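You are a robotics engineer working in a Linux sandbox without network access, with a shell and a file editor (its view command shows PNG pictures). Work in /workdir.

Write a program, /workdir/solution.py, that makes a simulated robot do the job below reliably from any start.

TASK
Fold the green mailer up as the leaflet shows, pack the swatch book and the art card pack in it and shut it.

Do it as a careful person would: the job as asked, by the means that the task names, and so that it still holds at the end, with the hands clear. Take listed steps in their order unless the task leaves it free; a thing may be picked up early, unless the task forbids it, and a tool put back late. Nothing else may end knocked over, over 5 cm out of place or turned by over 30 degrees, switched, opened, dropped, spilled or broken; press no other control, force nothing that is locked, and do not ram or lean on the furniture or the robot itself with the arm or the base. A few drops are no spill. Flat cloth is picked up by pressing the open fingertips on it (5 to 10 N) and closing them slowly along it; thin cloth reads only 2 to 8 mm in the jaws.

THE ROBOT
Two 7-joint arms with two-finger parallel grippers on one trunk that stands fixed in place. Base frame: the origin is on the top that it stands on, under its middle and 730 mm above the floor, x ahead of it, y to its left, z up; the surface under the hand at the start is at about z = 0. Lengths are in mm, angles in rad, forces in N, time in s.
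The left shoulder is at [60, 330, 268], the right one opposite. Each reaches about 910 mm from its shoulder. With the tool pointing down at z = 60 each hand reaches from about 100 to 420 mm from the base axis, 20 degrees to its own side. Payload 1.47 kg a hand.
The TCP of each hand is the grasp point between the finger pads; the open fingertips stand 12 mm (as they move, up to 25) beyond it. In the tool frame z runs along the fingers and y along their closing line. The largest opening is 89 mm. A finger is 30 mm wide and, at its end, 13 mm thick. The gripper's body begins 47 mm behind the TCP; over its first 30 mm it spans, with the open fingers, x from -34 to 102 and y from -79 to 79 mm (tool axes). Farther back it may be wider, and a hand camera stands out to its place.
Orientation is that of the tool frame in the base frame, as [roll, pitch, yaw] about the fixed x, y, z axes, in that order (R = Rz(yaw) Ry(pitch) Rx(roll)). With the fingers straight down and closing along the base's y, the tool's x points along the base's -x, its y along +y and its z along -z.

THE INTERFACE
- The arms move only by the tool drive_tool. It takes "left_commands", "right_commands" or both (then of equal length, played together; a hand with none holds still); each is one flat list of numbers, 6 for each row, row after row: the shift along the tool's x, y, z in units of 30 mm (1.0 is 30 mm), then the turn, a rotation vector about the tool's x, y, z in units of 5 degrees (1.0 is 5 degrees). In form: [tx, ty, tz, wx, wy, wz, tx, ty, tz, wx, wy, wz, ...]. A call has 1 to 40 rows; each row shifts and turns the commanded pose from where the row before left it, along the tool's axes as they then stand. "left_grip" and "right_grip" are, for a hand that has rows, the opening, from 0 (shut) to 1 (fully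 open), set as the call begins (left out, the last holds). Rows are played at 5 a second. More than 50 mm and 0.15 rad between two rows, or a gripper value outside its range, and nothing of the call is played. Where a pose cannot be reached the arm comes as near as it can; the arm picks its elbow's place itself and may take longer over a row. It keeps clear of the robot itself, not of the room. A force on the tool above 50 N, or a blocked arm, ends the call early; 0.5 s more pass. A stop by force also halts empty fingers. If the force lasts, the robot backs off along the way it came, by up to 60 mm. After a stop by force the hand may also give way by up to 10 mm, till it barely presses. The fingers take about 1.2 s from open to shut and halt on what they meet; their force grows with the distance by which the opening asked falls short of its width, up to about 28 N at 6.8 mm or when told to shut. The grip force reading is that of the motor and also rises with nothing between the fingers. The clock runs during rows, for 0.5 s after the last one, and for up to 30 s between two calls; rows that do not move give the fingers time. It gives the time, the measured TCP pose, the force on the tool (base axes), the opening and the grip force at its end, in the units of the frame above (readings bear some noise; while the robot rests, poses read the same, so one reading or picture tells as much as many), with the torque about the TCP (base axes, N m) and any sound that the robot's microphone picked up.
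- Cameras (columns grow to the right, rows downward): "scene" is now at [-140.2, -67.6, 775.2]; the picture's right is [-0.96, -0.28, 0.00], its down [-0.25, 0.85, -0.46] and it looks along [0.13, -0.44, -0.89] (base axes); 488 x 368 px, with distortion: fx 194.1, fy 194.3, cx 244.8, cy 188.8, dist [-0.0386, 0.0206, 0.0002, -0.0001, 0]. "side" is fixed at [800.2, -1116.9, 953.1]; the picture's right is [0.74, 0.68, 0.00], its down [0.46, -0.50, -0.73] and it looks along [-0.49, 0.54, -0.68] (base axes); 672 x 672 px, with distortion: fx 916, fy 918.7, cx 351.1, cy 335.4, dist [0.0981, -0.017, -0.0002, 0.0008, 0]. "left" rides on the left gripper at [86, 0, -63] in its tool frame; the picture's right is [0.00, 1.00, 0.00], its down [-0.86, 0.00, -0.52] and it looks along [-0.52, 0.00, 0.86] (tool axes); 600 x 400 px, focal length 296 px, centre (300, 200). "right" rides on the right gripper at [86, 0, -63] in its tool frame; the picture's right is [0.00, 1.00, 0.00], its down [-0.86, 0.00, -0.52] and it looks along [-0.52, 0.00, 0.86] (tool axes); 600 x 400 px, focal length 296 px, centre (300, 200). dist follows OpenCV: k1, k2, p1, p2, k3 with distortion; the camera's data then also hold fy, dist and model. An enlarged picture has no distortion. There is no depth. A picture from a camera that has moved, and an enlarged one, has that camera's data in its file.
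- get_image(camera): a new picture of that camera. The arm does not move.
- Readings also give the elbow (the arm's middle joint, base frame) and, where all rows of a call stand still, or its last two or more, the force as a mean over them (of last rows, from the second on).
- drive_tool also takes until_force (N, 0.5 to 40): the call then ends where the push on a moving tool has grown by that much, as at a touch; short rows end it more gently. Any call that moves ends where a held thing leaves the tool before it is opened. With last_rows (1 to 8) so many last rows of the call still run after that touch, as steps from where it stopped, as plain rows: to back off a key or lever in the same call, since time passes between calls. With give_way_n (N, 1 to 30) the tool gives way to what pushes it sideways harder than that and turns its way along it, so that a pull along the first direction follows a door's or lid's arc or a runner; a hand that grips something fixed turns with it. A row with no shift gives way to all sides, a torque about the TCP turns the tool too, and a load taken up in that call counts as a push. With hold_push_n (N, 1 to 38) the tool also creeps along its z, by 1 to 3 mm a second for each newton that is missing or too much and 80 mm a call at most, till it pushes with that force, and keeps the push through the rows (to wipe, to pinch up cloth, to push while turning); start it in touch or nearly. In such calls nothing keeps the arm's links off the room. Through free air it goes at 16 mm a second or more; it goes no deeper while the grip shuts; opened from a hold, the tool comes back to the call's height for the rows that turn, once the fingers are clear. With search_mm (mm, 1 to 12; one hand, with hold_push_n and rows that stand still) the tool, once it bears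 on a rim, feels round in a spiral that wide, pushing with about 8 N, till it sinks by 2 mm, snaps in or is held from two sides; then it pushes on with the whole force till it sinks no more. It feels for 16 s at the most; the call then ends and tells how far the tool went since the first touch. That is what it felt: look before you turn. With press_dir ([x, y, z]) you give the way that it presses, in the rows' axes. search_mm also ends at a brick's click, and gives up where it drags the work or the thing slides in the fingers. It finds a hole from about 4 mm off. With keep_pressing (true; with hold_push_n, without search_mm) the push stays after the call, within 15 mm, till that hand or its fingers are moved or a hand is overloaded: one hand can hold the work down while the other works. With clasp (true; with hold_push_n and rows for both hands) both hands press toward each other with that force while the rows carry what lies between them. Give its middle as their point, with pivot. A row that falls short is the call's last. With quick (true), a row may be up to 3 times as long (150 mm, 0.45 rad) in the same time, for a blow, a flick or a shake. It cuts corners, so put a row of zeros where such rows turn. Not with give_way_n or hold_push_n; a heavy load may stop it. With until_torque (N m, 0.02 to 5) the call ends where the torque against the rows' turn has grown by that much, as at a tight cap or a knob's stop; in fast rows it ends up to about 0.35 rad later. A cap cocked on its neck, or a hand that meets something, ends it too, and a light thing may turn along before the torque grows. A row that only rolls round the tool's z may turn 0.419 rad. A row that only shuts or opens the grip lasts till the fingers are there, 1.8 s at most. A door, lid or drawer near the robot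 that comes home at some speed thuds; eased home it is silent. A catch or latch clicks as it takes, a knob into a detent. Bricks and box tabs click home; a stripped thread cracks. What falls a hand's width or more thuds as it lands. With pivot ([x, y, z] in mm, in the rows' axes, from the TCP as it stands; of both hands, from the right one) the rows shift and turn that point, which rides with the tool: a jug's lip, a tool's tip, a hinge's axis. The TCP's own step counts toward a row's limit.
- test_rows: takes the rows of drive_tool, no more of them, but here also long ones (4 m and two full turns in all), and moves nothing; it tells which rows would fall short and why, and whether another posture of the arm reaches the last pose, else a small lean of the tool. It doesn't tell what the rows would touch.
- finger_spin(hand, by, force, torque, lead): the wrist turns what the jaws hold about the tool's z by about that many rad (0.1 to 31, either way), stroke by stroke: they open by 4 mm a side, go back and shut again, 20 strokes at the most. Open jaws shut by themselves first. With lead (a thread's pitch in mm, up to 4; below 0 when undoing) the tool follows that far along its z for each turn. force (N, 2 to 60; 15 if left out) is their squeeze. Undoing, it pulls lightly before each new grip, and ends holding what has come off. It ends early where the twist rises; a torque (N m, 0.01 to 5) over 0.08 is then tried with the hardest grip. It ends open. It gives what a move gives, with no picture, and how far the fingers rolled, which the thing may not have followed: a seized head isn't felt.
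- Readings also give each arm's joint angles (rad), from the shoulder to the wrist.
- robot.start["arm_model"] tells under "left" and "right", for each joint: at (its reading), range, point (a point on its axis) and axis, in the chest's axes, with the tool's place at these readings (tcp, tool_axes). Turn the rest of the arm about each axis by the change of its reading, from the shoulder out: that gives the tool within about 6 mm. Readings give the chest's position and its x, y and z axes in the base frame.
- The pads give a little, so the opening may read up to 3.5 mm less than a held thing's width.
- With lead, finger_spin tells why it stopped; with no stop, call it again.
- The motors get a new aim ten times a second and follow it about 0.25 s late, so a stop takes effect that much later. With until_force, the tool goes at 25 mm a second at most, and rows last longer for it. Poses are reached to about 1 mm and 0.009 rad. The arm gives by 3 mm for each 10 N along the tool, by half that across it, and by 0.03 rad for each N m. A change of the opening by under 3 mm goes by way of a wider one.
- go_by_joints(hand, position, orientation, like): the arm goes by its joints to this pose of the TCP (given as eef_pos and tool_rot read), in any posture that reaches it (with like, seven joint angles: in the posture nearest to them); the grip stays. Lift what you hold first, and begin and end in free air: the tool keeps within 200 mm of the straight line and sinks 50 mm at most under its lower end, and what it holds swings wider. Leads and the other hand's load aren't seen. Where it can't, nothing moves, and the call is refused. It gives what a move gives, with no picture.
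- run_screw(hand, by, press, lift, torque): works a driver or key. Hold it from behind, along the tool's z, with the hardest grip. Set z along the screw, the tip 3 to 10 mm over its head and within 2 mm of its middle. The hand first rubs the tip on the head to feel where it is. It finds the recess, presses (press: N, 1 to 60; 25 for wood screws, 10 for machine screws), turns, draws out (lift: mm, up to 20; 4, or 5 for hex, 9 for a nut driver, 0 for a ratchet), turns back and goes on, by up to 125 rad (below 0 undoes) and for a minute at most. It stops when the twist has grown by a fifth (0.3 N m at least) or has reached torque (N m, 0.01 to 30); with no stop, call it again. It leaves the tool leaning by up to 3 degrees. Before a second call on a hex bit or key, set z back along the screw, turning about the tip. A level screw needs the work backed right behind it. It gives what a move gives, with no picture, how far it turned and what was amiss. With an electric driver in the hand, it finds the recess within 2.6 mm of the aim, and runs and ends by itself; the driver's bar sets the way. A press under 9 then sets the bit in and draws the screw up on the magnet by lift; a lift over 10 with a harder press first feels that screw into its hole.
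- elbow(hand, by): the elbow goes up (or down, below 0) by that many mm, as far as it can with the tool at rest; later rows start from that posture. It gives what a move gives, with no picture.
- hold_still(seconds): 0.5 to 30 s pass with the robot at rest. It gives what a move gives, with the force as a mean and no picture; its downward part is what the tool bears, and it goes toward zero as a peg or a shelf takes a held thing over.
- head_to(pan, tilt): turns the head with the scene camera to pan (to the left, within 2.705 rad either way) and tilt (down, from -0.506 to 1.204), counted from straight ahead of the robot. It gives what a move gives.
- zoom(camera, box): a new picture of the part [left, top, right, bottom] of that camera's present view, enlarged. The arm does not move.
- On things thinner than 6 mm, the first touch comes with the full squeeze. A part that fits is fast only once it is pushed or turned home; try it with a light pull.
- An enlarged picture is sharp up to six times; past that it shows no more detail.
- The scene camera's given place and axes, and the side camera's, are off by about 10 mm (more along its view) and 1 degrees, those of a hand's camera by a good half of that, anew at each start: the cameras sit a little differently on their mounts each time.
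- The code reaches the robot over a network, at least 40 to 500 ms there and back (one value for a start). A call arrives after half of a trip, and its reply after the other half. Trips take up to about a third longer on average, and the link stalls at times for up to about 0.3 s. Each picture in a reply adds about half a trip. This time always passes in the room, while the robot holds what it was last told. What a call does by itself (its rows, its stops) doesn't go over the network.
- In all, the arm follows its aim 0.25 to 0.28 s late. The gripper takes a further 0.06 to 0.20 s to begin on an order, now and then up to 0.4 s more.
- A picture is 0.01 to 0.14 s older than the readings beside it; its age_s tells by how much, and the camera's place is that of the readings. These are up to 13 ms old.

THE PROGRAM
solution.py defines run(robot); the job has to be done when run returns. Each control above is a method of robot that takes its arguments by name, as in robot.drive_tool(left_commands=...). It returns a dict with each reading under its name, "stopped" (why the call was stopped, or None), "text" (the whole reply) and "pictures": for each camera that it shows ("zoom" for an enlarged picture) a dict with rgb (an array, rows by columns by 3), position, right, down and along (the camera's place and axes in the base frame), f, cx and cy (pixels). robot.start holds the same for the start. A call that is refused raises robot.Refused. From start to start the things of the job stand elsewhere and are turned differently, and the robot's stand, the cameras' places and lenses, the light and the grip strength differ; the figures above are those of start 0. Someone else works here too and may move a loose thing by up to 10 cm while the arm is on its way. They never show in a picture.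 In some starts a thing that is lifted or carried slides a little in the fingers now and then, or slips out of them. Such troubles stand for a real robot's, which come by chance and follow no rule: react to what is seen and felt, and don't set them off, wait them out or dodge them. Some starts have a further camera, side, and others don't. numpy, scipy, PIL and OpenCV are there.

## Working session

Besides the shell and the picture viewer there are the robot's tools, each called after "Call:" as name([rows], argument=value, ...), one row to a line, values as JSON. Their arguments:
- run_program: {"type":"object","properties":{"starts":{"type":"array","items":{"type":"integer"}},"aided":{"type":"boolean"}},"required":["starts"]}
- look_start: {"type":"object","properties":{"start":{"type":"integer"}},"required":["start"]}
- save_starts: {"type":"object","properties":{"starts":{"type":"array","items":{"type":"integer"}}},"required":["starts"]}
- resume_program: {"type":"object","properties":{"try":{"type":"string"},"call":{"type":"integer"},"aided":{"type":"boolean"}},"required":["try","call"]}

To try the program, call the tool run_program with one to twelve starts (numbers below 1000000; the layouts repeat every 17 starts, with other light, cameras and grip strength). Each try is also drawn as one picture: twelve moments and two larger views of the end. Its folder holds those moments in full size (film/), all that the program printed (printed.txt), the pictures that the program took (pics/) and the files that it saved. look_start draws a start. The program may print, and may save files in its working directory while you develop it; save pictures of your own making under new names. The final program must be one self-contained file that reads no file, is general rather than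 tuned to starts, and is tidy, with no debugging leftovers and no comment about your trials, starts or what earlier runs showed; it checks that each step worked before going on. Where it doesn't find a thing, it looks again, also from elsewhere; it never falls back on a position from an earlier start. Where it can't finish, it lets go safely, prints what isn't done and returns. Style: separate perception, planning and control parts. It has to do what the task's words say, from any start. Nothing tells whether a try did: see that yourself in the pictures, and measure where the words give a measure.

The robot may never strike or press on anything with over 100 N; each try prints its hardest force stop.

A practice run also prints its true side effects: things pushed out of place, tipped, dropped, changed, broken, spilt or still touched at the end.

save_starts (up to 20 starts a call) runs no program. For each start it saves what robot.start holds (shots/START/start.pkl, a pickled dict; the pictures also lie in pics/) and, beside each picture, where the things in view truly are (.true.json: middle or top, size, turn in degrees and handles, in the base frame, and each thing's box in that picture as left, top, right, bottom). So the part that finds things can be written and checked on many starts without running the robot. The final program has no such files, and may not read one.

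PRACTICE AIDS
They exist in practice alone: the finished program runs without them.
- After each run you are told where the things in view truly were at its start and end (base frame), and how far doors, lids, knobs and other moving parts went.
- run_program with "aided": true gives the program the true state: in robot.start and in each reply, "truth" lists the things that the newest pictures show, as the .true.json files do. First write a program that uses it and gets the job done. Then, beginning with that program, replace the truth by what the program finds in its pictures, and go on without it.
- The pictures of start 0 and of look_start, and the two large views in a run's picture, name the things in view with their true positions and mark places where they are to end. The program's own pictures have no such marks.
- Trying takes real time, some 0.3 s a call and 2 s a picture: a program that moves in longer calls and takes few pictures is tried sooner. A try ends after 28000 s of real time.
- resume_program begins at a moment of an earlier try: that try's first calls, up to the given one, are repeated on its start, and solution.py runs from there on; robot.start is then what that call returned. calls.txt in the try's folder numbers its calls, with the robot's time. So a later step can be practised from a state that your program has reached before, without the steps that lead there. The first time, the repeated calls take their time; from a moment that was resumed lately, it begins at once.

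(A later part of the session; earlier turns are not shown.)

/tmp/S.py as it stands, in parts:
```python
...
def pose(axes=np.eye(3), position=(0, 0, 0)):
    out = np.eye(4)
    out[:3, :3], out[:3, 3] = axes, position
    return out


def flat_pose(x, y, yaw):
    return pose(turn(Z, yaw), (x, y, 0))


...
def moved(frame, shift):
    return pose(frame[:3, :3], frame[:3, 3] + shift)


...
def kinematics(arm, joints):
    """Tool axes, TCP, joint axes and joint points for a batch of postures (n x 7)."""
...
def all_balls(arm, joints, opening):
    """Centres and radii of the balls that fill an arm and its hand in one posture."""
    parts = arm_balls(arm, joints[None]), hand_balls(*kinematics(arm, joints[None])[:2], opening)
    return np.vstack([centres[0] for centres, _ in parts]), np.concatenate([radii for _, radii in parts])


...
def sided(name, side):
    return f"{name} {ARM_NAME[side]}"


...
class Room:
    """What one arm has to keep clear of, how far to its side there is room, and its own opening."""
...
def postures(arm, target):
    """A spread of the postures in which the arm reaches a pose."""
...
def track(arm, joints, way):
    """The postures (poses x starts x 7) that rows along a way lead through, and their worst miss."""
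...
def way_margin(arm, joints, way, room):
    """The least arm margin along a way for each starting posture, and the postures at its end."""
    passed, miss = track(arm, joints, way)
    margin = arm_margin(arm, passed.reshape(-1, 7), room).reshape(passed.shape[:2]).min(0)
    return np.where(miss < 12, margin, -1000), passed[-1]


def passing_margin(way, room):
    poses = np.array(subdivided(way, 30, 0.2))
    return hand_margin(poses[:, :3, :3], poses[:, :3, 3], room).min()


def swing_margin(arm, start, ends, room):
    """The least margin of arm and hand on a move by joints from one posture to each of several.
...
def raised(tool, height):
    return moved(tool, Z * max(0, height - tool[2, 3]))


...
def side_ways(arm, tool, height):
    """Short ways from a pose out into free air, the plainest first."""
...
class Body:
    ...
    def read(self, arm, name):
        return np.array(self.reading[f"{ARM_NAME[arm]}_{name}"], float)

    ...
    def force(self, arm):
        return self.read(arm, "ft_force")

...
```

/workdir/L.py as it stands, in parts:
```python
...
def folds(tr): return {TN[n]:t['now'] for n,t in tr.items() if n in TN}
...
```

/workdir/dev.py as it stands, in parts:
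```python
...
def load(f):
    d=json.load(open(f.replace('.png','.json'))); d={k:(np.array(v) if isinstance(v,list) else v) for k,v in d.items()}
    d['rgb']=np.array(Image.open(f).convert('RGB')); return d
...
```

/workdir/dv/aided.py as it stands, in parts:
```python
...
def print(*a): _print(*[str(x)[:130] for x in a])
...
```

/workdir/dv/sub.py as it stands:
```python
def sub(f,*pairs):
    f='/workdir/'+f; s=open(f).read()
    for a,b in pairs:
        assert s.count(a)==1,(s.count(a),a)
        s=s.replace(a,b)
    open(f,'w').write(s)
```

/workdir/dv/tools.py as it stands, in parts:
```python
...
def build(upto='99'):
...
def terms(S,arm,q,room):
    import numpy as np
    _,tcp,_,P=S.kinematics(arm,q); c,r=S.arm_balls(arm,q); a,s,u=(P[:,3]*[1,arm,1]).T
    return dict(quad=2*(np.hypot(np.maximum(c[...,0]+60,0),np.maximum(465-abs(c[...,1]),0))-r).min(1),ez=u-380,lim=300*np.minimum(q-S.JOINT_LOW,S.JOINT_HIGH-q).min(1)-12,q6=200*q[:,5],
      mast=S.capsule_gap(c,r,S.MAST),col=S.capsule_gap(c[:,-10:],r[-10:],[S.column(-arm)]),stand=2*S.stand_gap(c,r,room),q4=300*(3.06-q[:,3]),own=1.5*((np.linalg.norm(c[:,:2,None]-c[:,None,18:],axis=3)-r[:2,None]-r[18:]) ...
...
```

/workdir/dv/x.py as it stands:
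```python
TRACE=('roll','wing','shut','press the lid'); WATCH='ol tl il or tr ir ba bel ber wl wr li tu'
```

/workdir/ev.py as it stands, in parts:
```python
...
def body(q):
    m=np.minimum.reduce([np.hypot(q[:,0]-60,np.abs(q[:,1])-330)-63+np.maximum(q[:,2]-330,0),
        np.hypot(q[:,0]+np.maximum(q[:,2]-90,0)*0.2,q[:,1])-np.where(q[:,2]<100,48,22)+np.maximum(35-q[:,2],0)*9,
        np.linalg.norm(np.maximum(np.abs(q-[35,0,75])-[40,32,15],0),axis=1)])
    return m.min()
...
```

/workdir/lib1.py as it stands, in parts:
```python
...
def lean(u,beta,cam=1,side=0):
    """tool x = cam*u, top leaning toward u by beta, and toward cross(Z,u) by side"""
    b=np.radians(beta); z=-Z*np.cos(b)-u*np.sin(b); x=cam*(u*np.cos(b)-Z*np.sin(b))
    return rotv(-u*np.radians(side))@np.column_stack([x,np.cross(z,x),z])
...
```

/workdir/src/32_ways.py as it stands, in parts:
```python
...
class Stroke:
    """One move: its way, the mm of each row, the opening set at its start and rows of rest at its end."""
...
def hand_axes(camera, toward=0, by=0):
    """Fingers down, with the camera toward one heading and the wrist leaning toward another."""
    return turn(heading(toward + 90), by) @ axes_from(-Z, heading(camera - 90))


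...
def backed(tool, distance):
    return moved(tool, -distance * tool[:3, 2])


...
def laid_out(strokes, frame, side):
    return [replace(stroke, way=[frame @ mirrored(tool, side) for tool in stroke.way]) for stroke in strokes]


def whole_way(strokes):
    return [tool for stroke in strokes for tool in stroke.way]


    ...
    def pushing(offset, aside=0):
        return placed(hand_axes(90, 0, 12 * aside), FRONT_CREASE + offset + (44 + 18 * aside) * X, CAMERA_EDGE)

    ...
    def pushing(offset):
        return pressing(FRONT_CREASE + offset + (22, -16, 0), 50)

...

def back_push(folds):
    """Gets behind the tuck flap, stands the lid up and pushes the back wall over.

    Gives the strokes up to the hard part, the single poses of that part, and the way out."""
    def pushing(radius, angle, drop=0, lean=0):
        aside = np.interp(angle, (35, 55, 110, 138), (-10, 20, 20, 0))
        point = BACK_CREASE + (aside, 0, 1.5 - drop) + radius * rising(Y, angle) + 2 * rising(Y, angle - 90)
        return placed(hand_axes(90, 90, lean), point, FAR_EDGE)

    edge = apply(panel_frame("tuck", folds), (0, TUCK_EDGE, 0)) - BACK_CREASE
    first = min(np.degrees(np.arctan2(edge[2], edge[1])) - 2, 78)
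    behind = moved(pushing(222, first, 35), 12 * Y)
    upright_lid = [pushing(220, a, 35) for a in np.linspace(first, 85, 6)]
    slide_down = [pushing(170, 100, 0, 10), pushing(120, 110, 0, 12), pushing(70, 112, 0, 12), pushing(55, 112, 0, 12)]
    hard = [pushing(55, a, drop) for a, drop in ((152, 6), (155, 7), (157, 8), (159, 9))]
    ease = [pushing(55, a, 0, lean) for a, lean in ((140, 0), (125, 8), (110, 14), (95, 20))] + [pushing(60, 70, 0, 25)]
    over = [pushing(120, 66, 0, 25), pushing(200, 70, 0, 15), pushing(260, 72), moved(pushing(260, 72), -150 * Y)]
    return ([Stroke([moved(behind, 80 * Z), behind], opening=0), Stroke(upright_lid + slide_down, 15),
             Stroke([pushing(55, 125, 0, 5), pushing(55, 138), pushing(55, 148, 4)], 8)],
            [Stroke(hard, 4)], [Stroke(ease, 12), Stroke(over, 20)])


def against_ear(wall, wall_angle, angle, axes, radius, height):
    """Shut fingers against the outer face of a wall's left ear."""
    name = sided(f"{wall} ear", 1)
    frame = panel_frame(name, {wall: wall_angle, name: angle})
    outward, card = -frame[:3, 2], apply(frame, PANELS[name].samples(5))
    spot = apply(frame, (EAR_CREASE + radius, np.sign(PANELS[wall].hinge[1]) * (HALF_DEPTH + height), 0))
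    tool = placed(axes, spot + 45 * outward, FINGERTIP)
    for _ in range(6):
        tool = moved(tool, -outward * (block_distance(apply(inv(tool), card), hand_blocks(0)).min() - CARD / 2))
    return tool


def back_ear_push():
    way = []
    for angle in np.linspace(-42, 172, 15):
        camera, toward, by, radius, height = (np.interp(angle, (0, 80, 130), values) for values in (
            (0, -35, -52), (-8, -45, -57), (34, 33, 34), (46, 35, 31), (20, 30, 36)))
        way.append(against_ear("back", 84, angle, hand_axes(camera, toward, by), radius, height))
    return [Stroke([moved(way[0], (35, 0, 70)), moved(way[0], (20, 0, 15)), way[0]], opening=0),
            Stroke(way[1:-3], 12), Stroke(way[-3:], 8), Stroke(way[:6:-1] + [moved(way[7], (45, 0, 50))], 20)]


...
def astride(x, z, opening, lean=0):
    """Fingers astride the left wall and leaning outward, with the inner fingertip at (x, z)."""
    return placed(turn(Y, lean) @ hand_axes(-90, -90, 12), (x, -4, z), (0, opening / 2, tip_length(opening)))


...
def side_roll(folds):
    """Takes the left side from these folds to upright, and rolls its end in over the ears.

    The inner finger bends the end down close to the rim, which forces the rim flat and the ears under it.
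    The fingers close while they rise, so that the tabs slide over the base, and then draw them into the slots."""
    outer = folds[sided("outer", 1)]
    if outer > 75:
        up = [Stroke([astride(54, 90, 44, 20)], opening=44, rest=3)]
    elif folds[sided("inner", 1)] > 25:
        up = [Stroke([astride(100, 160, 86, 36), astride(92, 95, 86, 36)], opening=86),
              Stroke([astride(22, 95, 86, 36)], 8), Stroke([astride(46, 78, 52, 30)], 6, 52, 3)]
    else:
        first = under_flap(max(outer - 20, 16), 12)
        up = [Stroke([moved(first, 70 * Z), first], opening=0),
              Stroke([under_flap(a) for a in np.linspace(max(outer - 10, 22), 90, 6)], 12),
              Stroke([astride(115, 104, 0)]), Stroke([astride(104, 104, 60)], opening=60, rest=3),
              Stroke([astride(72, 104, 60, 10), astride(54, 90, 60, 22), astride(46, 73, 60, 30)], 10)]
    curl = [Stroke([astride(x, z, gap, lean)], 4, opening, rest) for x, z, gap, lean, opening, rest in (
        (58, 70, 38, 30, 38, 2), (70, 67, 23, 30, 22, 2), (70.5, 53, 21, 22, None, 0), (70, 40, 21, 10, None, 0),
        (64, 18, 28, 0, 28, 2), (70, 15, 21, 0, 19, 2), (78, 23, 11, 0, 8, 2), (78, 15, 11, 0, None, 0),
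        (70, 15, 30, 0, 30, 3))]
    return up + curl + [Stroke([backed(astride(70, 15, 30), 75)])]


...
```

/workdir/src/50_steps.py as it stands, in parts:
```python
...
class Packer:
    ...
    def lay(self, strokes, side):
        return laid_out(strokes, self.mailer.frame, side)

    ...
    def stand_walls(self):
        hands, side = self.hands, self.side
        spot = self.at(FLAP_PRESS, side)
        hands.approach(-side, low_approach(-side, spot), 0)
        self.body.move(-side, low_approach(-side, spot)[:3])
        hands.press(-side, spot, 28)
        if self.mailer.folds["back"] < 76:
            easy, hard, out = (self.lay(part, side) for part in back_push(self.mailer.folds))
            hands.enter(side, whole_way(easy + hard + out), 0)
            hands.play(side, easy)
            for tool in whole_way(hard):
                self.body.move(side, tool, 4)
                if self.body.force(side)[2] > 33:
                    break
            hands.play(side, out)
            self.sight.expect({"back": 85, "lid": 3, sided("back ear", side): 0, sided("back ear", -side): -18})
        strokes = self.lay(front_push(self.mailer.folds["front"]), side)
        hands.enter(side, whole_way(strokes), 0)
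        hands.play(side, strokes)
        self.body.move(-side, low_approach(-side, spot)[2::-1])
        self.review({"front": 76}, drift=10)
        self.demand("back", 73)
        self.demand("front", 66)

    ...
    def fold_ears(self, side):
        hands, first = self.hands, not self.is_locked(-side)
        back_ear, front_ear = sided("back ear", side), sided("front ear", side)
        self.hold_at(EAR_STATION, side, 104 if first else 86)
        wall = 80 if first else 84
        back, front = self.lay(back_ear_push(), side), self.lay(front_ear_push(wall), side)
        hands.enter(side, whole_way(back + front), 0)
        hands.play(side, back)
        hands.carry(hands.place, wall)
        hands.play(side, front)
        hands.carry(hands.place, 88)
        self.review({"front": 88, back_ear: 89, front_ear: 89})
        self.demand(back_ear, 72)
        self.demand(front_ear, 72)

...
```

```bash
cd /workdir && for s in 7 15 22; do echo start $s; grep "stand the long\|^== s[5678]" runs/082_start$s/log.txt | sed 's/stand the long //; s/drive //; s/stopped in row . (.* hand)://' | cut -c1-150 | head -24; done; sh lg 082 110 | grep "runs\|stand the\|ears"
```

```text
start 7
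== s5 @111 crease the back wall F20 (265,-120,90) fr45 ba29 
140  go_by r p[321, -308, 151] w44 F[-1, 0, 1][0, 1, -1]  
141  r p[322, -308, 136] w0 F[1, 1, 0][1, -1, -1]  
144  r p[285, -308, 55] w0 F[1, 0, 1][0, 0, 0]  
145  r p[284, -308, 36] w0 F[0, -1, -1][0, 1, 0]  
146  r p[285, -310, 28] w0 F[0, 1, 0][0, 0, 0]  the force on the tool changed 
147  r p[285, -310, 28] w0 F[0, -1, 0][0, -1, 8]  
148  r p[285, -310, 27] w0 F[0, 0, -1][-2, 4, 13]  
149  r p[285, -310, 26] w0 F[1, 0, 0][-2, 0, 16]  
150  r p[285, -310, 26] w0 F[-1, -1, 0][-3, -2, 24]  
151 WIDE463[0.6, -0.6, 0.5, 2.6, 0.3, 1.1, -2.3] go_by l p[192, 52, 194] w0 F[0, -1, 0][-3, -1, 24]  
152  l p[-18, -128, 171] w0 F[0, 1, 0][-3, 1, 23]  
153  l p[-17, -126, 90] w0 F[0, 1, 0][-3, -1, 24]  
154  l p[212, -100, 80] w0 F[2, 2, 11][-3, 0, 23]  
155  l p[237, -121, 60] w0 F[-8, 8, 16][-3, -1, 24]  
156  l p[239, -122, 57] w0 F[-8, 8, 21][-4, 0, 22]  
157  l p[240, -122, 55] w0 F[-8, 9, 24][-3, -1, 23]  
158  l p[241, -122, 53] w0 F[-9, 9, 26][-2, 0, 24]  
159  l p[242, -122, 52] w0 F[-8, 8, 28][-4, 0, 22]  
160  l p[164, -99, 75] w0 F[0, 0, 1][-3, 0, 23]  
161  l p[262, -98, 272] w0 F[0, 0, 1][-3, 0, 23]  
162  l p[263, -98, 312] w0 F[0, 0, 0][-2, -1, 22]  
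163  go_by l p[386, -98, 130] w0 F[0, 0, 0][-3, 0, 24]  
164  l p[386, -98, 113] w0 F[0, 0, 0][-2, 0, 24]  
start 15
== s5 @170 crease the back wall F20 (262,121,90) fr42 ba32 
200  go_by l p[321, 310, 151] w44 F[1, 0, 0][1, 0, 0]  
201  l p[321, 310, 136] w0 F[0, 0, -1][0, 0, -1]  
204  l p[283, 313, 56] w0 F[0, 1, 0][0, 0, 0]  
205  l p[282, 313, 38] w0 F[-1, 0, 0][0, 0, 0]  
206  l p[283, 313, 28] w0 F[0, 1, 1][0, 0, 0]  the force on the tool changed  
207  l p[283, 313, 27] w0 F[-1, -3, 10][1, -1, -1]  
208  l p[283, 313, 26] w0 F[0, 0, 16][0, 0, 0]  
209  l p[283, 312, 26] w0 F[-4, 2, 21][0, 1, -1]  
210  l p[283, 312, 26] w0 F[-2, 1, 23][0, 0, 0]  
211  l p[283, 313, 26] w0 F[-2, -2, 28][0, 0, 0]  
212  go_by r p[-14, 130, 194] w0 F[-2, -2, 28][0, 0, 0]  
213  r p[-14, 129, 179] w0 F[-2, -3, 27][0, 0, 1]  
214  r p[-15, 128, 98] w0 F[-3, -1, 27][0, 0, -1]  
215  r p[209, 103, 79] w0 F[-2, -3, 26][3, -4, 15]  
216  r p[233, 121, 59] w0 F[-3, 1, 27][-7, -7, 17]  
217  r p[236, 122, 56] w0 F[-2, 2, 26][-6, -9, 21]  
218  r p[237, 122, 54] w0 F[-2, 1, 27][-7, -10, 22]  
219  r p[238, 122, 52] w0 F[-3, 1, 26][-6, -10, 24]  
220  r p[240, 122, 50] w0 F[-3, 2, 26][-8, -11, 25]  
221  r p[161, 100, 73] w0 F[-1, 1, 27][0, 0, 0]  
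222  r p[261, 101, 272] w0 F[-3, 1, 27][-1, 0, 1]  
223  r p[261, 102, 313] w0 F[-2, 1, 27][-1, 0, -1]  
224  go_by r p[387, 100, 209] w0 F[-2, 1, 26][1, 1, 0]  
start 22
== s5 @169 crease the back wall F21 (263,119,90) fr43 ba31 
199  go_by l p[321, 309, 151] w44 F[0, 0, 0][0, -1, 0]  
200  l p[321, 309, 136] w0 F[0, 0, 0][0, 0, 0]  
203  l p[283, 312, 57] w0 F[0, 1, 0][1, 0, -1]  
204  l p[283, 312, 40] w0 F[0, 0, 0][0, 0, 0]  
205  l p[283, 311, 28] w0 F[0, 0, 2][-1, 0, 0]  the force on the tool changed  
206  l p[283, 312, 27] w0 F[0, -4, 10][0, 0, 0]  
207  l p[283, 312, 27] w0 F[-1, 0, 16][0, 0, 0]  
208  l p[283, 312, 26] w0 F[-4, 0, 24][0, 0, 0]  
209  l p[283, 312, 26] w0 F[-4, 0, 27][0, 0, 0]  
210  go_by r p[-15, 127, 192] w0 F[-4, -1, 28][0, 0, 0]  
211  r p[-15, 127, 177] w0 F[-4, 0, 28][0, 1, 1]  
212  r p[-15, 127, 95] w0 F[-4, 0, 28][0, 0, -1]  
213  r p[208, 101, 81] w0 F[-1, 0, 6][-1, -2, 3] stopped in row 30 (right hand): the force on the tool passed 
== s6 @198 walls u F28 (264,119,90) li3 ba107 TROUBLE stopped in row 30 (right hand): the force on the tool passed its limit at 50 N (the readin v64
217  l p[329, 310, 99] w0 F[0, -1, 1][0, -2, 4]  
218  r p[192, 102, 153] w0 F[0, 0, 0][0, 0, -1]  
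219  go_by r p[359, -188, 381] w0 F[0, -1, -1][1, 0, 0]  
220  go_by l p[359, 188, 381] w0 F[0, 0, 0][1, 0, 1]  
runs/082_start0
s6 @230 stand the long walls u F31 (258,-122,92) li5 fr69 ba83 ber-16 
s7 @265 fold the left ears in F6 (225,27,52) fr88 ba71 ber-15 fel89 li5 bel78 
runs/082_start10
s6 @199 stand the long walls u F31 (258,-120,91) fr70 ba84 ber-18 
s7 @234 fold the left ears in F4 (225,25,52) fr88 ba75 ber-17 fel88 bel80 
runs/082_start15
s6 @199 stand the long walls u F29 (256,122,89) li7 fr70 ba87 bel-22 
s7 @236 fold the right ears in F3 (225,-24,128) fr88 ba76 fer90 bel-21 li6 ber84 
s11 @411 fold the left ears in F9 (225,25,52) fer90 fr88 ir86 tr93 or90 ber89 ba87 li6 fel91 bel91 
runs/082_start2
s6 @214 stand the long walls u F35 (262,-120,90) fr70 ba82 ber-16 
s7 @249 fold the left ears in F4 (224,25,52) fr88 ba70 fel87 ber-15 bel78 
runs/082_start22
s6 @198 stand the long walls u F28 (264,119,90) li3 ba107 TROUBLE stopped in row 30 (right hand): the force
runs/082_start7
s6 @139 stand the long walls u F30 (257,-121,92) li3 fr69 ba82 ber-15 
s7 @174 fold the left ears in F7 (225,24,52) fr88 ba71 fel88 ber-14 li2 bel78 
```

View /workdir/runs/082_start22/film.png

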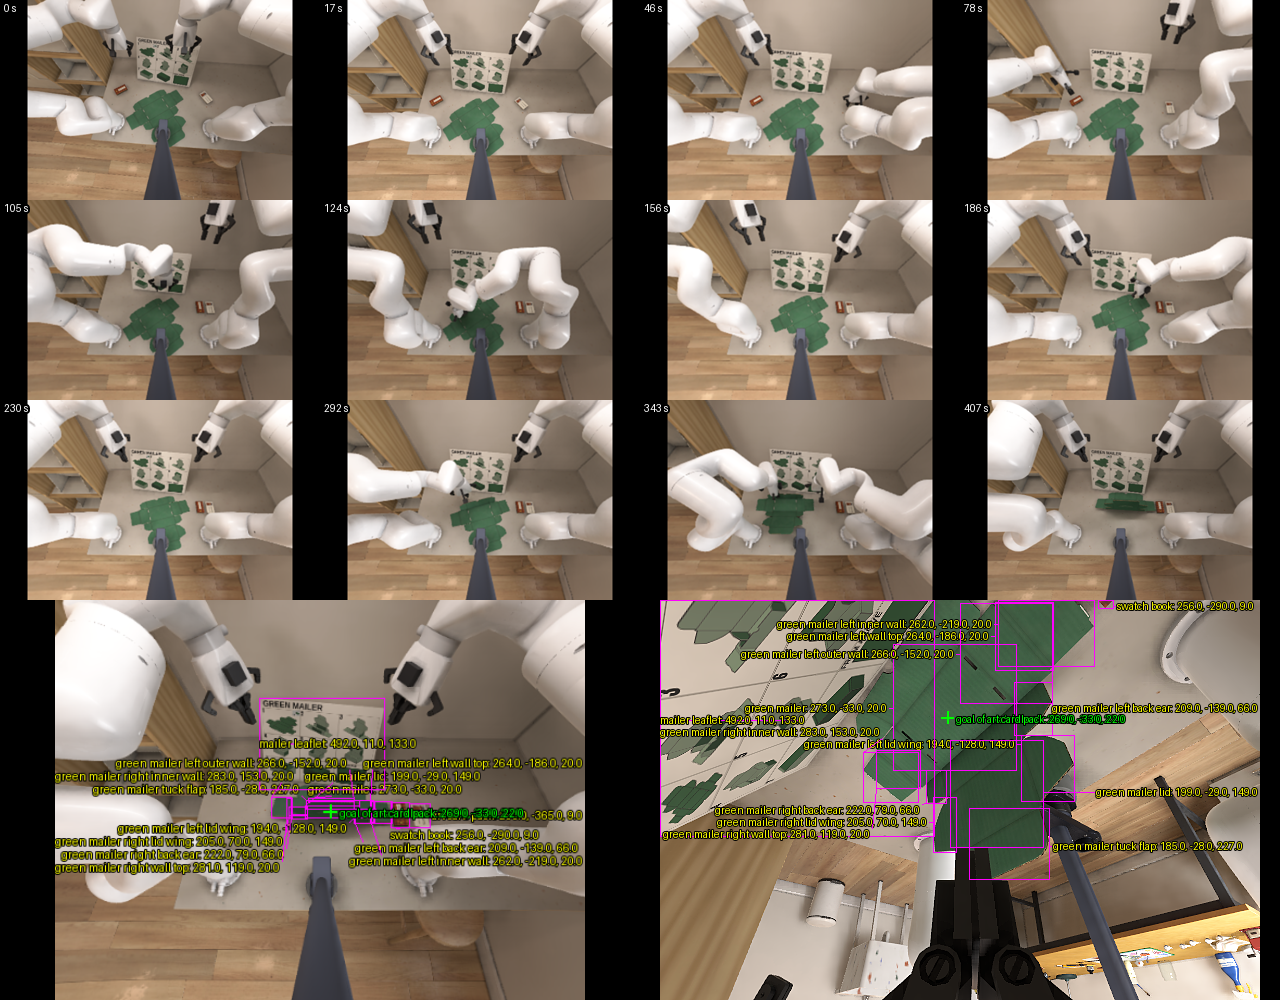

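```bash
cd /workdir && tail -22 runs/082_start22/log.txt | cut -c1-200; ls runs/082_start22/film | head -20; sed -n 205,222p runs/082_start22/calls.txt | cut -c1-200
```

```text
200  stand the long drive l p[321, 309, 136] w0 F[0, 0, 0][0, 0, 0]  
-- e28 confirm  0.9,0.3,0.2   3s
203  stand the long drive l p[283, 312, 57] w0 F[0, 1, 0][1, 0, -1]  
204  stand the long drive l p[283, 312, 40] w0 F[0, 0, 0][0, 0, 0]  
205  stand the long drive l p[283, 311, 28] w0 F[0, 0, 2][-1, 0, 0] stopped in row 6 (left hand): the force on the tool changed  
206  stand the long drive l p[283, 312, 27] w0 F[0, -4, 10][0, 0, 0]  
207  stand the long drive l p[283, 312, 27] w0 F[-1, 0, 16][0, 0, 0]  
208  stand the long drive l p[283, 312, 26] w0 F[-4, 0, 24][0, 0, 0]  
209  stand the long drive l p[283, 312, 26] w0 F[-4, 0, 27][0, 0, 0]  
210  stand the long go_by r p[-15, 127, 192] w0 F[-4, -1, 28][0, 0, 0]  
211  stand the long drive r p[-15, 127, 177] w0 F[-4, 0, 28][0, 1, 1]  
212  stand the long drive r p[-15, 127, 95] w0 F[-4, 0, 28][0, 0, -1]  
213  stand the long drive r p[208, 101, 81] w0 F[-1, 0, 6][-1, -2, 3] stopped in row 30 (right hand): the force on the tool passed 
== s6 @198 stand the long walls u F28 (264,119,90) li3 ba107 TROUBLE stopped in row 30 (right hand): the force on the tool passed its limit at 50 N (the readin v64
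217  stand the long drive l p[329, 310, 99] w0 F[0, -1, 1][0, -2, 4]  
218  stand the long drive r p[192, 102, 153] w0 F[0, 0, 0][0, 0, -1]  
219  stand the long go_by r p[359, -188, 381] w0 F[0, -1, -1][1, 0, 0]  
220  stand the long go_by l p[359, 188, 381] w0 F[0, 0, 0][1, 0, 1]  
-- e29 observe  s0.25 s0.28 151.9,18.6,3.9  !! 16s
== recover TROUBLE the mailer does not look as expected
-- e30 observe  s0.25 s0.27 151.9,18.6,3.9  !! 18s
== recover TROUBLE the mailer does not look as expected
00_0s.png
01_17s.png
02_46s.png
03_78s.png
04_105s.png
05_124s.png
06_156s.png
07_186s.png
08_230s.png
09_292s.png
10_343s.png
11_407s.png
205 366.2 s drive_tool
206 367.2 s drive_tool
207 368.1 s drive_tool
208 368.9 s drive_tool
209 369.8 s drive_tool
210 374.9 s go_by_joints
211 375.8 s drive_tool
212 377.4 s drive_tool
213 384.2 s drive_tool
214 384.3 s zoom
215 384.6 s zoom
216 384.8 s zoom
217 387.2 s drive_tool
218 389.4 s drive_tool
219 393.1 s go_by_joints
220 395.3 s go_by_joints
221 395.4 s zoom
222 395.7 s zoom
```

```bash
cd /workdir && export OMP_NUM_THREADS=1 OPENBLAS_NUM_THREADS=1
python3 - <<'E'
import sys; sys.path.insert(0,'dv')
from sub import sub
sub('src/32_ways.py',
("""    slide_down = [pushing(170, 100, 0, 10), pushing(120, 110, 0, 12), pushing(70, 112, 0, 12), pushing(55, 112, 0, 12)]
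    hard = [pushing(55, a, drop) for a, drop in ((152, 6), (155, 7), (157, 8), (159, 9))]
""","""    slide_down = [pushing(170, 100, 0, 10), pushing(120, 110, 0, 14), pushing(76, 118, 0, 24)]
    onto_wall = [pushing(68, 125, 0, 28), pushing(58, 129, 0, 26), pushing(55, 138, 0, 10), pushing(55, 148, 4)]
    hard = [pushing(55, 152 + 2 * k, 6 + k) for k in range(8)]
"""),
("""    return ([Stroke([moved(behind, 80 * Z), behind], opening=0), Stroke(upright_lid + slide_down, 15),
             Stroke([pushing(55, 125, 0, 5), pushing(55, 138), pushing(55, 148, 4)], 8)],
""","""    return ([Stroke([moved(behind, 80 * Z), behind], opening=0), Stroke(upright_lid + slide_down, 15),
             Stroke(onto_wall, 4)],
"""),
("""    Gives the strokes up to the hard part, the single poses of that part, and the way out.\"\"\"
""","""    The fingers lean back where they cross the lid's crease, in which their edge would catch.
    Gives the strokes up to the hard part, the single poses of that part, and the way out.\"\"\"
"""),
("""def back_ear_push():
    way = []
""","""def back_ear_push(give):
    \"\"\"Follows the back wall as it gives by this angle under the push.\"\"\"
    way = []
"""),
("""        way.append(against_ear("back", 84, angle, hand_axes(camera, toward, by), radius, height))
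""","""        wall_angle = 84 - np.interp(angle, (100, 172), (0, give))
        way.append(against_ear("back", wall_angle, angle, hand_axes(camera, toward, by), radius, height))
"""),
("""    outer = folds[sided("outer", 1)]
    if outer > 75:
        up = [Stroke([astride(54, 90, 44, 20)], opening=44, rest=3)]
    elif folds[sided("inner", 1)] > 25:
""","""    def closing(*stages):
        return [Stroke([astride(x, z, gap, lean)], 4, opening, rest) for x, z, gap, lean, opening, rest in stages]

    wipe = closing((58, 70, 38, 30, 38, 2), (70, 67, 23, 30, 22, 2), (70.5, 53, 21, 22, None, 0), (70, 40, 21, 10, None, 0))
    pinch = closing((64, 18, 28, 0, 28, 2), (70, 15, 21, 0, 19, 2), (79, 22, 11, 0, 0, 4), (80, 17, 10, 0, None, 1),
                    (70, 17, 30, 0, 30, 3)) + [Stroke([backed(astride(70, 17, 30), 75)])]
    outer = folds[sided("outer", 1)]
    if outer > 75:
        return [Stroke([astride(50, 90, 46)], opening=46, rest=3), Stroke([astride(50, 18, 46)], 12)] + pinch
    if folds[sided("inner", 1)] > 25:
"""),
("""    curl = [Stroke([astride(x, z, gap, lean)], 4, opening, rest) for x, z, gap, lean, opening, rest in (
        (58, 70, 38, 30, 38, 2), (70, 67, 23, 30, 22, 2), (70.5, 53, 21, 22, None, 0), (70, 40, 21, 10, None, 0),
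        (64, 18, 28, 0, 28, 2), (70, 15, 21, 0, 19, 2), (78, 23, 11, 0, 8, 2), (78, 15, 11, 0, None, 0),
        (70, 15, 30, 0, 30, 3))]
    return up + curl + [Stroke([backed(astride(70, 15, 30), 75)])]
""","""    return up + wipe + pinch
"""))
sub('src/50_steps.py',("self.lay(back_ear_push(), side)","self.lay(back_ear_push(23 if first else 0), side)"),
("if self.body.force(side)[2] > 33:","if self.body.force(side)[2] > 34:"))
E
STOP='roll the left' LIM=3 python3 dv/dry.py 6 7 2>&1 | cut -c1-200 | grep -v "put the\|bring\|front wall\|crease"; grep "wing\|shut\|press the lid\|^== s\(1[4-9]\|2\)" runs/082_start15/log.txt | grep " | \|^==\|^--" | sed 's/drive //; s/fold the [a-z]* *[a-z]* //; s/ \(ber\|bel\|ol\|or\|il\|ir\|tl\|tr\)[0-9]*//g; s/ F\[[-0-9, ]*\]\[[-0-9, ]*\]/&/' | cut -c1-130 | tail -62
```

```text
 6 stand the long walls up  plan=-18 leaf=-16r[387,98,51] arm=-15r[135,100,126]mast[-0.1 -0.4 1.7 2.4 0.  0.7 -1.6] 
 6 fold the right ears in   plan=-17 leaf=-13r[362,-60,45] 
 6 fold the left ears in    leaf=-10l[360,63,47] 
 6 side -1 calls 203
 7 stand the long walls up  plan=-18 leaf=-16l[387,-98,51] arm=-15l[135,-100,126]mast[-0.1 -0.4 1.7 2.4 0.  0.7 -1.6] 
 7 fold the left ears in    plan=-17 leaf=-13l[362,60,45] 
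 7 side 1 calls 163
== s2 @35 bring the blank before F8 (218,-0,74)  
== s14 @516 roll the left side in F29 (215,-28,75) fer90 fr88 ba87 li6 fel90 
== s15 @571 pack the swatch book F1 (235,1,90) li6 fel90 fer90 
== s16 @601 pack the art card pack F1 (236,-1,90) li5 fer90 fel90 
== s17 @627 F10 (224,29,125) fel89 fr87 ba85 fer89 
== s18 @648 F2 (224,29,125) fel90 fr87 ba91 fer90 
== s19 @672 F8 (224,-31,55) fer90 fr87 wr91 ba91 fel90 
720  shut the lid r p[289, 22, 50] w3 F[0, 1, 0][0, 0, 1]   | ba91 wr91
722  shut the lid r p[289, 22, 51] w44 F[0, 0, 0][-1, 1, 0]   | ba91 wr91
724  shut the lid r p[324, 12, 133] w44 F[0, 0, 0][0, 0, -1]   | ba91 wr91 wl91 tu48
731  shut the lid r p[188, 73, 236] w44 F[1, 0, 0][1, 0, 0]   | ba91 wr91 wl91 tu48
735  shut the lid r p[188, 73, 236] w44 F[1, 0, 1][1, 1, 0]   | ba91 wr91 wl91 tu48
737  shut the lid r p[188, 74, 192] w44 F[0, 0, 0][1, -1, 2]   | ba91 wr91 wl91 tu89
739  shut the lid r p[188, 74, 176] w40 F[0, 0, 0][1, 0, 6]   | ba91 wr91 li3 wl91 tu120
741  shut the lid r p[188, 74, 168] w30 F[0, 0, 1][1, 0, 4]   | ba91 wr91 wl91 tu137
743  shut the lid r p[270, 73, 96] w31 F[0, 0, 1][2, 0, 1]   | ba91 wr91 li65 wl91 tu134
745  shut the lid r p[273, 73, 99] w38 F[0, 0, 1][-1, 1, 2]   | ba91 wr91 li65 wl91 tu119
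747  shut the lid r p[275, 74, 104] w42 F[0, 0, 0][0, -1, 2]   | ba91 wr91 li64 wl91 tu106
749  shut the lid r p[283, 73, 109] w56 F[0, 0, 1][-2, 0, 1]   | ba91 wr91 li63 wl91 tu103
751  shut the lid r p[286, 74, 112] w66 F[0, 0, -1][-1, 1, 2]   | ba91 wr91 li64 wl91 tu103
753  shut the lid r p[293, 73, 83] w66 F[0, 0, 0][0, 0, 4]   | wr91 li91 wl91 tu88
755  shut the lid r p[292, 73, 95] w66 F[-1, -1, 0][-1, 0, 0]   | wr91 li85 wl91 tu94
757  shut the lid r p[292, 74, 160] w66 F[-1, 0, -1][0, -1, -1]   | wr91 li85 wl91 tu94
== s20 @719 shut the lid F6 (244,72,90) li85 wl91 fel90 tu94 fr87 fer90 wr91 
764  press the lid  r p[283, 73, 154] w0 F[0, 0, 0][0, 1, -1]   | ba91 wr91 li85 wl91 tu94
768  press the lid  r p[281, 74, 124] w0 F[1, 0, 0][0, 1, 0]   | ba91 wr91 li85 wl91 tu94
770  press the lid  r p[282, 72, 84] w0 F[0, 0, 0][0, 0, 1] stopped in row 14 (right hand): the force on the tool change  | ba91 w
772  press the lid  r p[282, 73, 84] w0 F[0, -1, 0][-1, -2, 7]   | ba91 wr91 li91 wl91 tu88
774  press the lid  r p[283, 74, 84] w0 F[0, 0, 0][-2, -5, 16]   | ba91 wr91 li91 wl91 tu88
776  press the lid  r p[283, 74, 84] w0 F[0, 1, 1][-3, -6, 20]   | ba91 wr91 li91 wl91 tu88
778  press the lid  r p[283, 74, 84] w0 F[1, -1, -1][-5, -7, 23]   | ba91 wr91 li91 wl91 tu88
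780  press the lid  r p[283, 74, 84] w0 F[0, 0, 0][-5, -8, 26]   | ba91 wr91 li91 wl91 tu88
783  press the lid  r p[282, 72, 85] w0 F[0, 0, -1][0, 1, 1]   | ba91 wr91 li91 wl91 tu88
785  press the lid  r p[282, 72, 145] w0 F[0, -1, 0][1, 0, 0]   | ba91 wr91 li89 wl91 tu90
== s21 @762 press the lid home F27 (245,74,90) li89 fel90 wl91 tu90 fr87 fer89 ba91 
```

```bash
cd /workdir && export OMP_NUM_THREADS=1 OPENBLAS_NUM_THREADS=1 && python3 - <<'E'
import sys; sys.path.insert(0,'dv')
from tools import *
import numpy as np
S=build('59')
F=S.flat_pose(264,-120,90); folds=dict.fromkeys(S.FOLDS,0.);folds.update(back=31,front=43)
other=F@S.FLAP_PRESS; qs=S.postures(-1,other); q=qs[np.argmin(abs(qs[:,2]))]
c,r=S.all_balls(-1,q,0); room=S.Room(c,r,S.NOWHERE,465,0)
src=open('src/32_ways.py').read()
old=src[src.index('def back_push'):src.index('def against_ear')]
for a,b,cc in((24,28,26),(20,22,20),(16,18,16),(12,12,12)):
  for ov in (25,20):
    exec(old.replace('118, 0, 24',f'118, 0, {a}').replace('125, 0, 28',f'125, 0, {b}').replace('129, 0, 26',f'129, 0, {cc}').replace('0, 25)',f'0, {ov})'),S.__dict__)
    way=S.whole_way(S.laid_out(sum(S.back_push(folds),[]),F,1))
    E=S.postures(1,way[0]); m=S.way_margin(1,E,way,room)[0]; o=np.argsort(-m)[:3]
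    out=[]
    for k in o:
        Q,miss=S.track(1,E[k:k+1],way); t=terms(S,1,Q[:,0],room); out.append((E[k][2].round(1),{a:(round(v.min()),int(v.argmin())) for a,v in t.items() if v.min()<12}))
    print(b,ov,len(Q),out)
E
```

```text
28 25 53 [(np.float64(1.6), {'mast': (9, 3)}), (np.float64(1.2), {'mast': (-6, 3)}), (np.float64(0.9), {'mast': (-10, 3)})]
28 20 53 [(np.float64(1.6), {'mast': (9, 3)}), (np.float64(1.2), {'mast': (-6, 3)}), (np.float64(0.9), {'mast': (-10, 3)})]
22 25 53 [(np.float64(1.6), {'mast': (9, 3)}), (np.float64(1.3), {'mast': (-5, 3)}), (np.float64(1.2), {'mast': (-6, 3)})]
22 20 53 [(np.float64(1.6), {'mast': (9, 3)}), (np.float64(1.2), {'mast': (-6, 3)}), (np.float64(0.9), {'mast': (-10, 3)})]
18 25 52 [(np.float64(1.6), {'mast': (9, 3)}), (np.float64(1.3), {'mast': (-5, 3)}), (np.float64(1.2), {'mast': (-6, 3)})]
18 20 52 [(np.float64(1.6), {'mast': (9, 3)}), (np.float64(1.2), {'mast': (-6, 3)}), (np.float64(0.9), {'mast': (-10, 3)})]
12 25 52 [(np.float64(1.6), {'mast': (9, 3)}), (np.float64(1.3), {'mast': (-5, 3)}), (np.float64(1.2), {'mast': (-6, 3)})]
12 20 52 [(np.float64(1.6), {'mast': (9, 3)}), (np.float64(1.3), {'mast': (-5, 3)}), (np.float64(1.2), {'mast': (-6, 3)})]
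```

```bash
cd /workdir && export OMP_NUM_THREADS=1 OPENBLAS_NUM_THREADS=1 && cat > /tmp/t.py <<'E'
import sys; sys.path.insert(0,'dv')
from tools import *
import numpy as np
S=build('59')
F=S.flat_pose(264,-120,90); folds=dict.fromkeys(S.FOLDS,0.);folds.update(back=31,front=43)
src=open('src/32_ways.py').read()
old=src[src.index('def back_push'):src.index('def against_ear')]
for a,b,cc in((24,28,26),(20,22,20),(12,12,12)):
  for ov in (25,20):
    exec(old.replace('118, 0, 24',f'118, 0, {a}').replace('125, 0, 28',f'125, 0, {b}').replace('129, 0, 26',f'129, 0, {cc}').replace('0, 25)',f'0, {ov})'),S.__dict__)
    way=S.whole_way(S.laid_out(sum(S.back_push(folds),[]),F,1))
    E=S.postures(1,way[0]); out=[]
    for q3 in(1.2,1.6):
        k=np.argmin(abs(E[:,2]-q3)+9*(abs(E[:,6])>2.5))
        Q,miss=S.track(1,E[k:k+1],way); t=terms(S,1,Q[:,0],S.BARE_ROOM)['mast']; out.append((E[k].round(1).tolist(),round(t[:10].min()),round(t[10:30].min()),round(t[30:].min())))
    print(b,ov,out)
E
python3 /tmp/t.py
```

```text
28 25 [([0.6, 0.1, 1.2, 2.1, -0.1, 1.0, -1.3], -6, 50, 22), ([0.3, 0.5, 1.6, 2.1, -0.6, 1.1, -1.0], 9, 93, 35)]
28 20 [([0.6, 0.1, 1.2, 2.1, -0.1, 1.0, -1.3], -6, 50, 25), ([0.3, 0.5, 1.6, 2.1, -0.6, 1.1, -1.0], 9, 93, 52)]
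22 25 [([0.6, 0.1, 1.2, 2.1, -0.1, 1.0, -1.3], -6, 50, 22), ([0.3, 0.5, 1.6, 2.1, -0.6, 1.1, -1.0], 9, 93, 35)]
22 20 [([0.6, 0.1, 1.2, 2.1, -0.1, 1.0, -1.3], -6, 50, 26), ([0.3, 0.5, 1.6, 2.1, -0.6, 1.1, -1.0], 9, 93, 53)]
12 25 [([0.6, 0.1, 1.2, 2.1, -0.1, 1.0, -1.3], -6, 50, 22), ([0.3, 0.5, 1.6, 2.1, -0.6, 1.1, -1.0], 9, 93, 36)]
12 20 [([0.6, 0.1, 1.2, 2.1, -0.1, 1.0, -1.3], -6, 50, 27), ([0.3, 0.5, 1.6, 2.1, -0.6, 1.1, -1.0], 9, 93, 53)]
```

```bash
cd /workdir && export OMP_NUM_THREADS=1 OPENBLAS_NUM_THREADS=1 && python3 - <<'E'
import sys; sys.path.insert(0,'dv')
from sub import sub
sub('src/32_ways.py',
("(110, 14), (95, 20))] + [pushing(60, 70, 0, 25)]","(110, 14), (95, 18))] + [pushing(60, 70, 0, 18)]"),
("pushing(120, 66, 0, 25), pushing(200, 70, 0, 15)","pushing(120, 70, 0, 15), pushing(200, 72, 0, 10)"))
E
STOP='stand' LIM=3 python3 dv/dry.py 6 7 2>&1 | cut -c1-200 | grep "stand"; echo "TRACE=('roll','ears','stand'); WATCH='ol tl il or tr ir ba bel ber li'" > dv/x.py && sh mk dv/aided.py dv/x.py
```

```text
 6 stand the long walls up  plan=-19 leaf=-16r[387,98,51] arm=-12r[1,130,96]mast[-0.2 -0.6 1.8 2.2 0.7 0.9 -2. ] 
 7 stand the long walls up  plan=-19 leaf=-16l[387,-98,51] arm=-12l[1,-130,96]mast[-0.2 -0.6 1.8 2.2 0.7 0.9 -2. ] 
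```

```bash
cd /workdir && export OMP_NUM_THREADS=1 OPENBLAS_NUM_THREADS=1 && cat > /tmp/hook.py <<'E'
import pickle
_pt=plan_transfer
def plan_transfer(arm,joints,tool,way,room,height,barred):
    if len(way)>25 and way[0][0,3]<30: pickle.dump((arm,joints,tool,way,vars(room),height),open('/tmp/case.pkl','wb'))
    return _pt(arm,joints,tool,way,room,height,barred)
E
SET="exec(open('/tmp/hook.py').read())" STOP='stand' LIM=3 python3 dv/dry.py 7 >/dev/null; cat > /tmp/t.py <<'E'
import sys; sys.path.insert(0,'dv')
from tools import *
import numpy as np
S=build('59')
arm,joints,tool,way,room,height=pickle.load(open('/tmp/case.pkl','rb')); room=S.Room(**room)
wary=S.replace(room,other_radii=room.other_radii+15)
for rank,e in enumerate(S.side_ways(arm,way[0],height)):
    e=e[::-1]; E=S.postures(arm,e[0])
    if not len(E): continue
    m=S.way_margin(arm,E,e+way,room)[0]; sw=S.swing_margin(arm,joints,E,wary)
    for k in np.argsort(-np.minimum(m,sw))[:2]:
        Q,miss=S.track(arm,E[k:k+1],e+way); t=terms(S,arm,Q[:,0],room); P=S.kinematics(arm,Q[:,0])[1]
        print(rank,e[0][:3,3].round(),E[k].round(1),round(m[k]),'swing',round(sw[k]),{a:(round(v.min()),P[v.argmin()].round().tolist()) for a,v in t.items() if v.min()<10})
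E
python3 /tmp/t.py
```

```text
0 [ -13. -130.  192.] [-0.  -0.9  1.4  2.   0.9  1.4 -2.1] -50 swing -87 {'ez': (0, [222.0, -111.0, 72.0]), 'mast': (-50, [220.0, -114.0, 63.0])}
0 [ -13. -130.  192.] [ 0.3  0.5  1.6  2.1 -0.6  1.1 -1. ] 9 swing -89 {'mast': (9, [-13.0, -130.0, 97.0])}
1 [ -13. -130.  192.] [-0.  -0.9  1.4  2.   0.9  1.4 -2.1] -50 swing -87 {'ez': (0, [222.0, -111.0, 72.0]), 'mast': (-50, [220.0, -114.0, 63.0])}
1 [ -13. -130.  192.] [ 0.3  0.5  1.6  2.1 -0.6  1.1 -1. ] 9 swing -89 {'mast': (9, [-13.0, -130.0, 97.0])}
2 [ -13. -130.  192.] [-0.  -0.9  1.4  2.   0.9  1.4 -2.1] -50 swing -87 {'ez': (0, [222.0, -111.0, 72.0]), 'mast': (-50, [220.0, -114.0, 63.0])}
2 [ -13. -130.  192.] [ 0.3  0.5  1.6  2.1 -0.6  1.1 -1. ] 9 swing -89 {'mast': (9, [-13.0, -130.0, 97.0])}
3 [193.  50. 197.] [ 0.3 -0.7  0.7  2.6  0.5  1.2 -2.5] -12 swing 46 {'mast': (-12, [1.0, -130.0, 96.0])}
3 [193.  50. 197.] [ 0.7 -0.6  0.4  2.6  0.2  1.1 -2.2] -18 swing -8 {'mast': (-9, [-13.0, -130.0, 97.0]), 'stand': (-18, [193.0, 50.0, 197.0])}
4 [193.  50. 197.] [ 0.3 -0.7  0.7  2.6  0.5  1.2 -2.5] -12 swing 46 {'mast': (-12, [1.0, -130.0, 96.0])}
4 [193.  50. 197.] [ 0.7 -0.6  0.4  2.6  0.2  1.1 -2.2] -18 swing -8 {'mast': (-9, [-13.0, -130.0, 97.0]), 'stand': (-18, [193.0, 50.0, 197.0])}
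5 [ -13. -130.  272.] [-0.1 -0.9  1.3  1.9  0.8  1.6 -2.1] -48 swing -35 {'ez': (-13, [222.0, -111.0, 72.0]), 'mast': (-48, [225.0, -117.0, 62.0]), 'stand': (3, [222.0, -111.0, 72.0])}
5 [ -13. -130.  272.] [-0.  -0.8  1.3  1.9  0.7  1.5 -2. ] -48 swing -43 {'mast': (-48, [220.0, -114.0, 63.0])}
6 [193.  50. 272.] [ 0.3 -0.8  0.7  2.4  0.4  1.4 -2.5] -25 swing 45 {'mast': (-25, [222.0, -111.0, 72.0])}
6 [193.  50. 272.] [ 0.7 -0.6  0.3  2.4  0.2  1.3 -2.2] -46 swing -36 {'mast': (-9, [-13.0, -130.0, 97.0]), 'stand': (-46, [193.0, 50.0, 272.0])}
```

```bash
cd /workdir && export OMP_NUM_THREADS=1 OPENBLAS_NUM_THREADS=1 && cat > /tmp/t.py <<'E'
import sys; sys.path.insert(0,'dv')
from tools import *
import numpy as np
S=build('59')
arm,joints,tool,way,room,height=pickle.load(open('/tmp/case.pkl','rb')); room=S.Room(**room)
wary=S.replace(room,other_radii=room.other_radii+15)
over=S.raised(way[0],height)
for p in ([110,-30,197],[150,10,197],[190,-30,197],[190,-100,197],[260,-40,200],[260,20,200],[260,-110,200],[120,-130,197]):
    e=[S.pose(over[:3,:3],p),over]; E=S.postures(arm,e[0])
    if not len(E): continue
    m=S.way_margin(arm,E,e+way,room)[0]; sw=S.swing_margin(arm,joints,E,wary)
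    for k in np.argsort(-np.minimum(m,sw))[:1]:
        Q,miss=S.track(arm,E[k:k+1],e+way); t=terms(S,arm,Q[:,0],room); P=S.kinematics(arm,Q[:,0])[1]
        print(p,round(S.passing_margin(e,room)),E[k].round(1),round(m[k]),'swing',round(sw[k]),{a:(round(v.min()),P[v.argmin()].round().tolist()) for a,v in t.items() if v.min()<10})
E
python3 /tmp/t.py
```

```text
[110, -30, 197] -8 [ 0.7 -0.4  0.7  2.5  0.3  1.  -2. ] -9 swing 4 {'mast': (-9, [-13.0, -130.0, 97.0])}
[150, 10, 197] -6 [ 0.7 -0.5  0.6  2.5  0.3  1.1 -2.1] -7 swing 36 {'mast': (-7, [-13.0, -130.0, 97.0])}
[190, -30, 197] -24 [ 0.5 -0.3  0.7  2.4  0.2  1.  -2.1] -7 swing 45 {'mast': (-7, [-13.0, -130.0, 97.0])}
[190, -100, 197] -62 [ 0.4 -0.   0.8  2.2  0.   1.  -1.9] -8 swing 43 {'mast': (-8, [-13.0, -130.0, 97.0])}
[260, -40, 200] -40 [ 0.4 -0.2  0.7  2.3  0.1  1.  -2.2] -6 swing 48 {'mast': (-6, [-13.0, -130.0, 97.0])}
[260, 20, 200] -19 [ 0.1 -0.5  0.8  2.4  0.4  1.1 -2.5] -10 swing 50 {'mast': (-10, [1.0, -130.0, 96.0])}
[260, -110, 200] -75 [-0.2  0.7  1.6  2.  -0.7  1.3 -1.5] 9 swing 4 {'mast': (9, [-13.0, -130.0, 97.0])}
[120, -130, 197] -87 [ 2.1  0.  -0.7  2.1  0.   1.  -1.7] -16 swing -98 {'mast': (-16, [-13.0, -130.0, 97.0])}
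```

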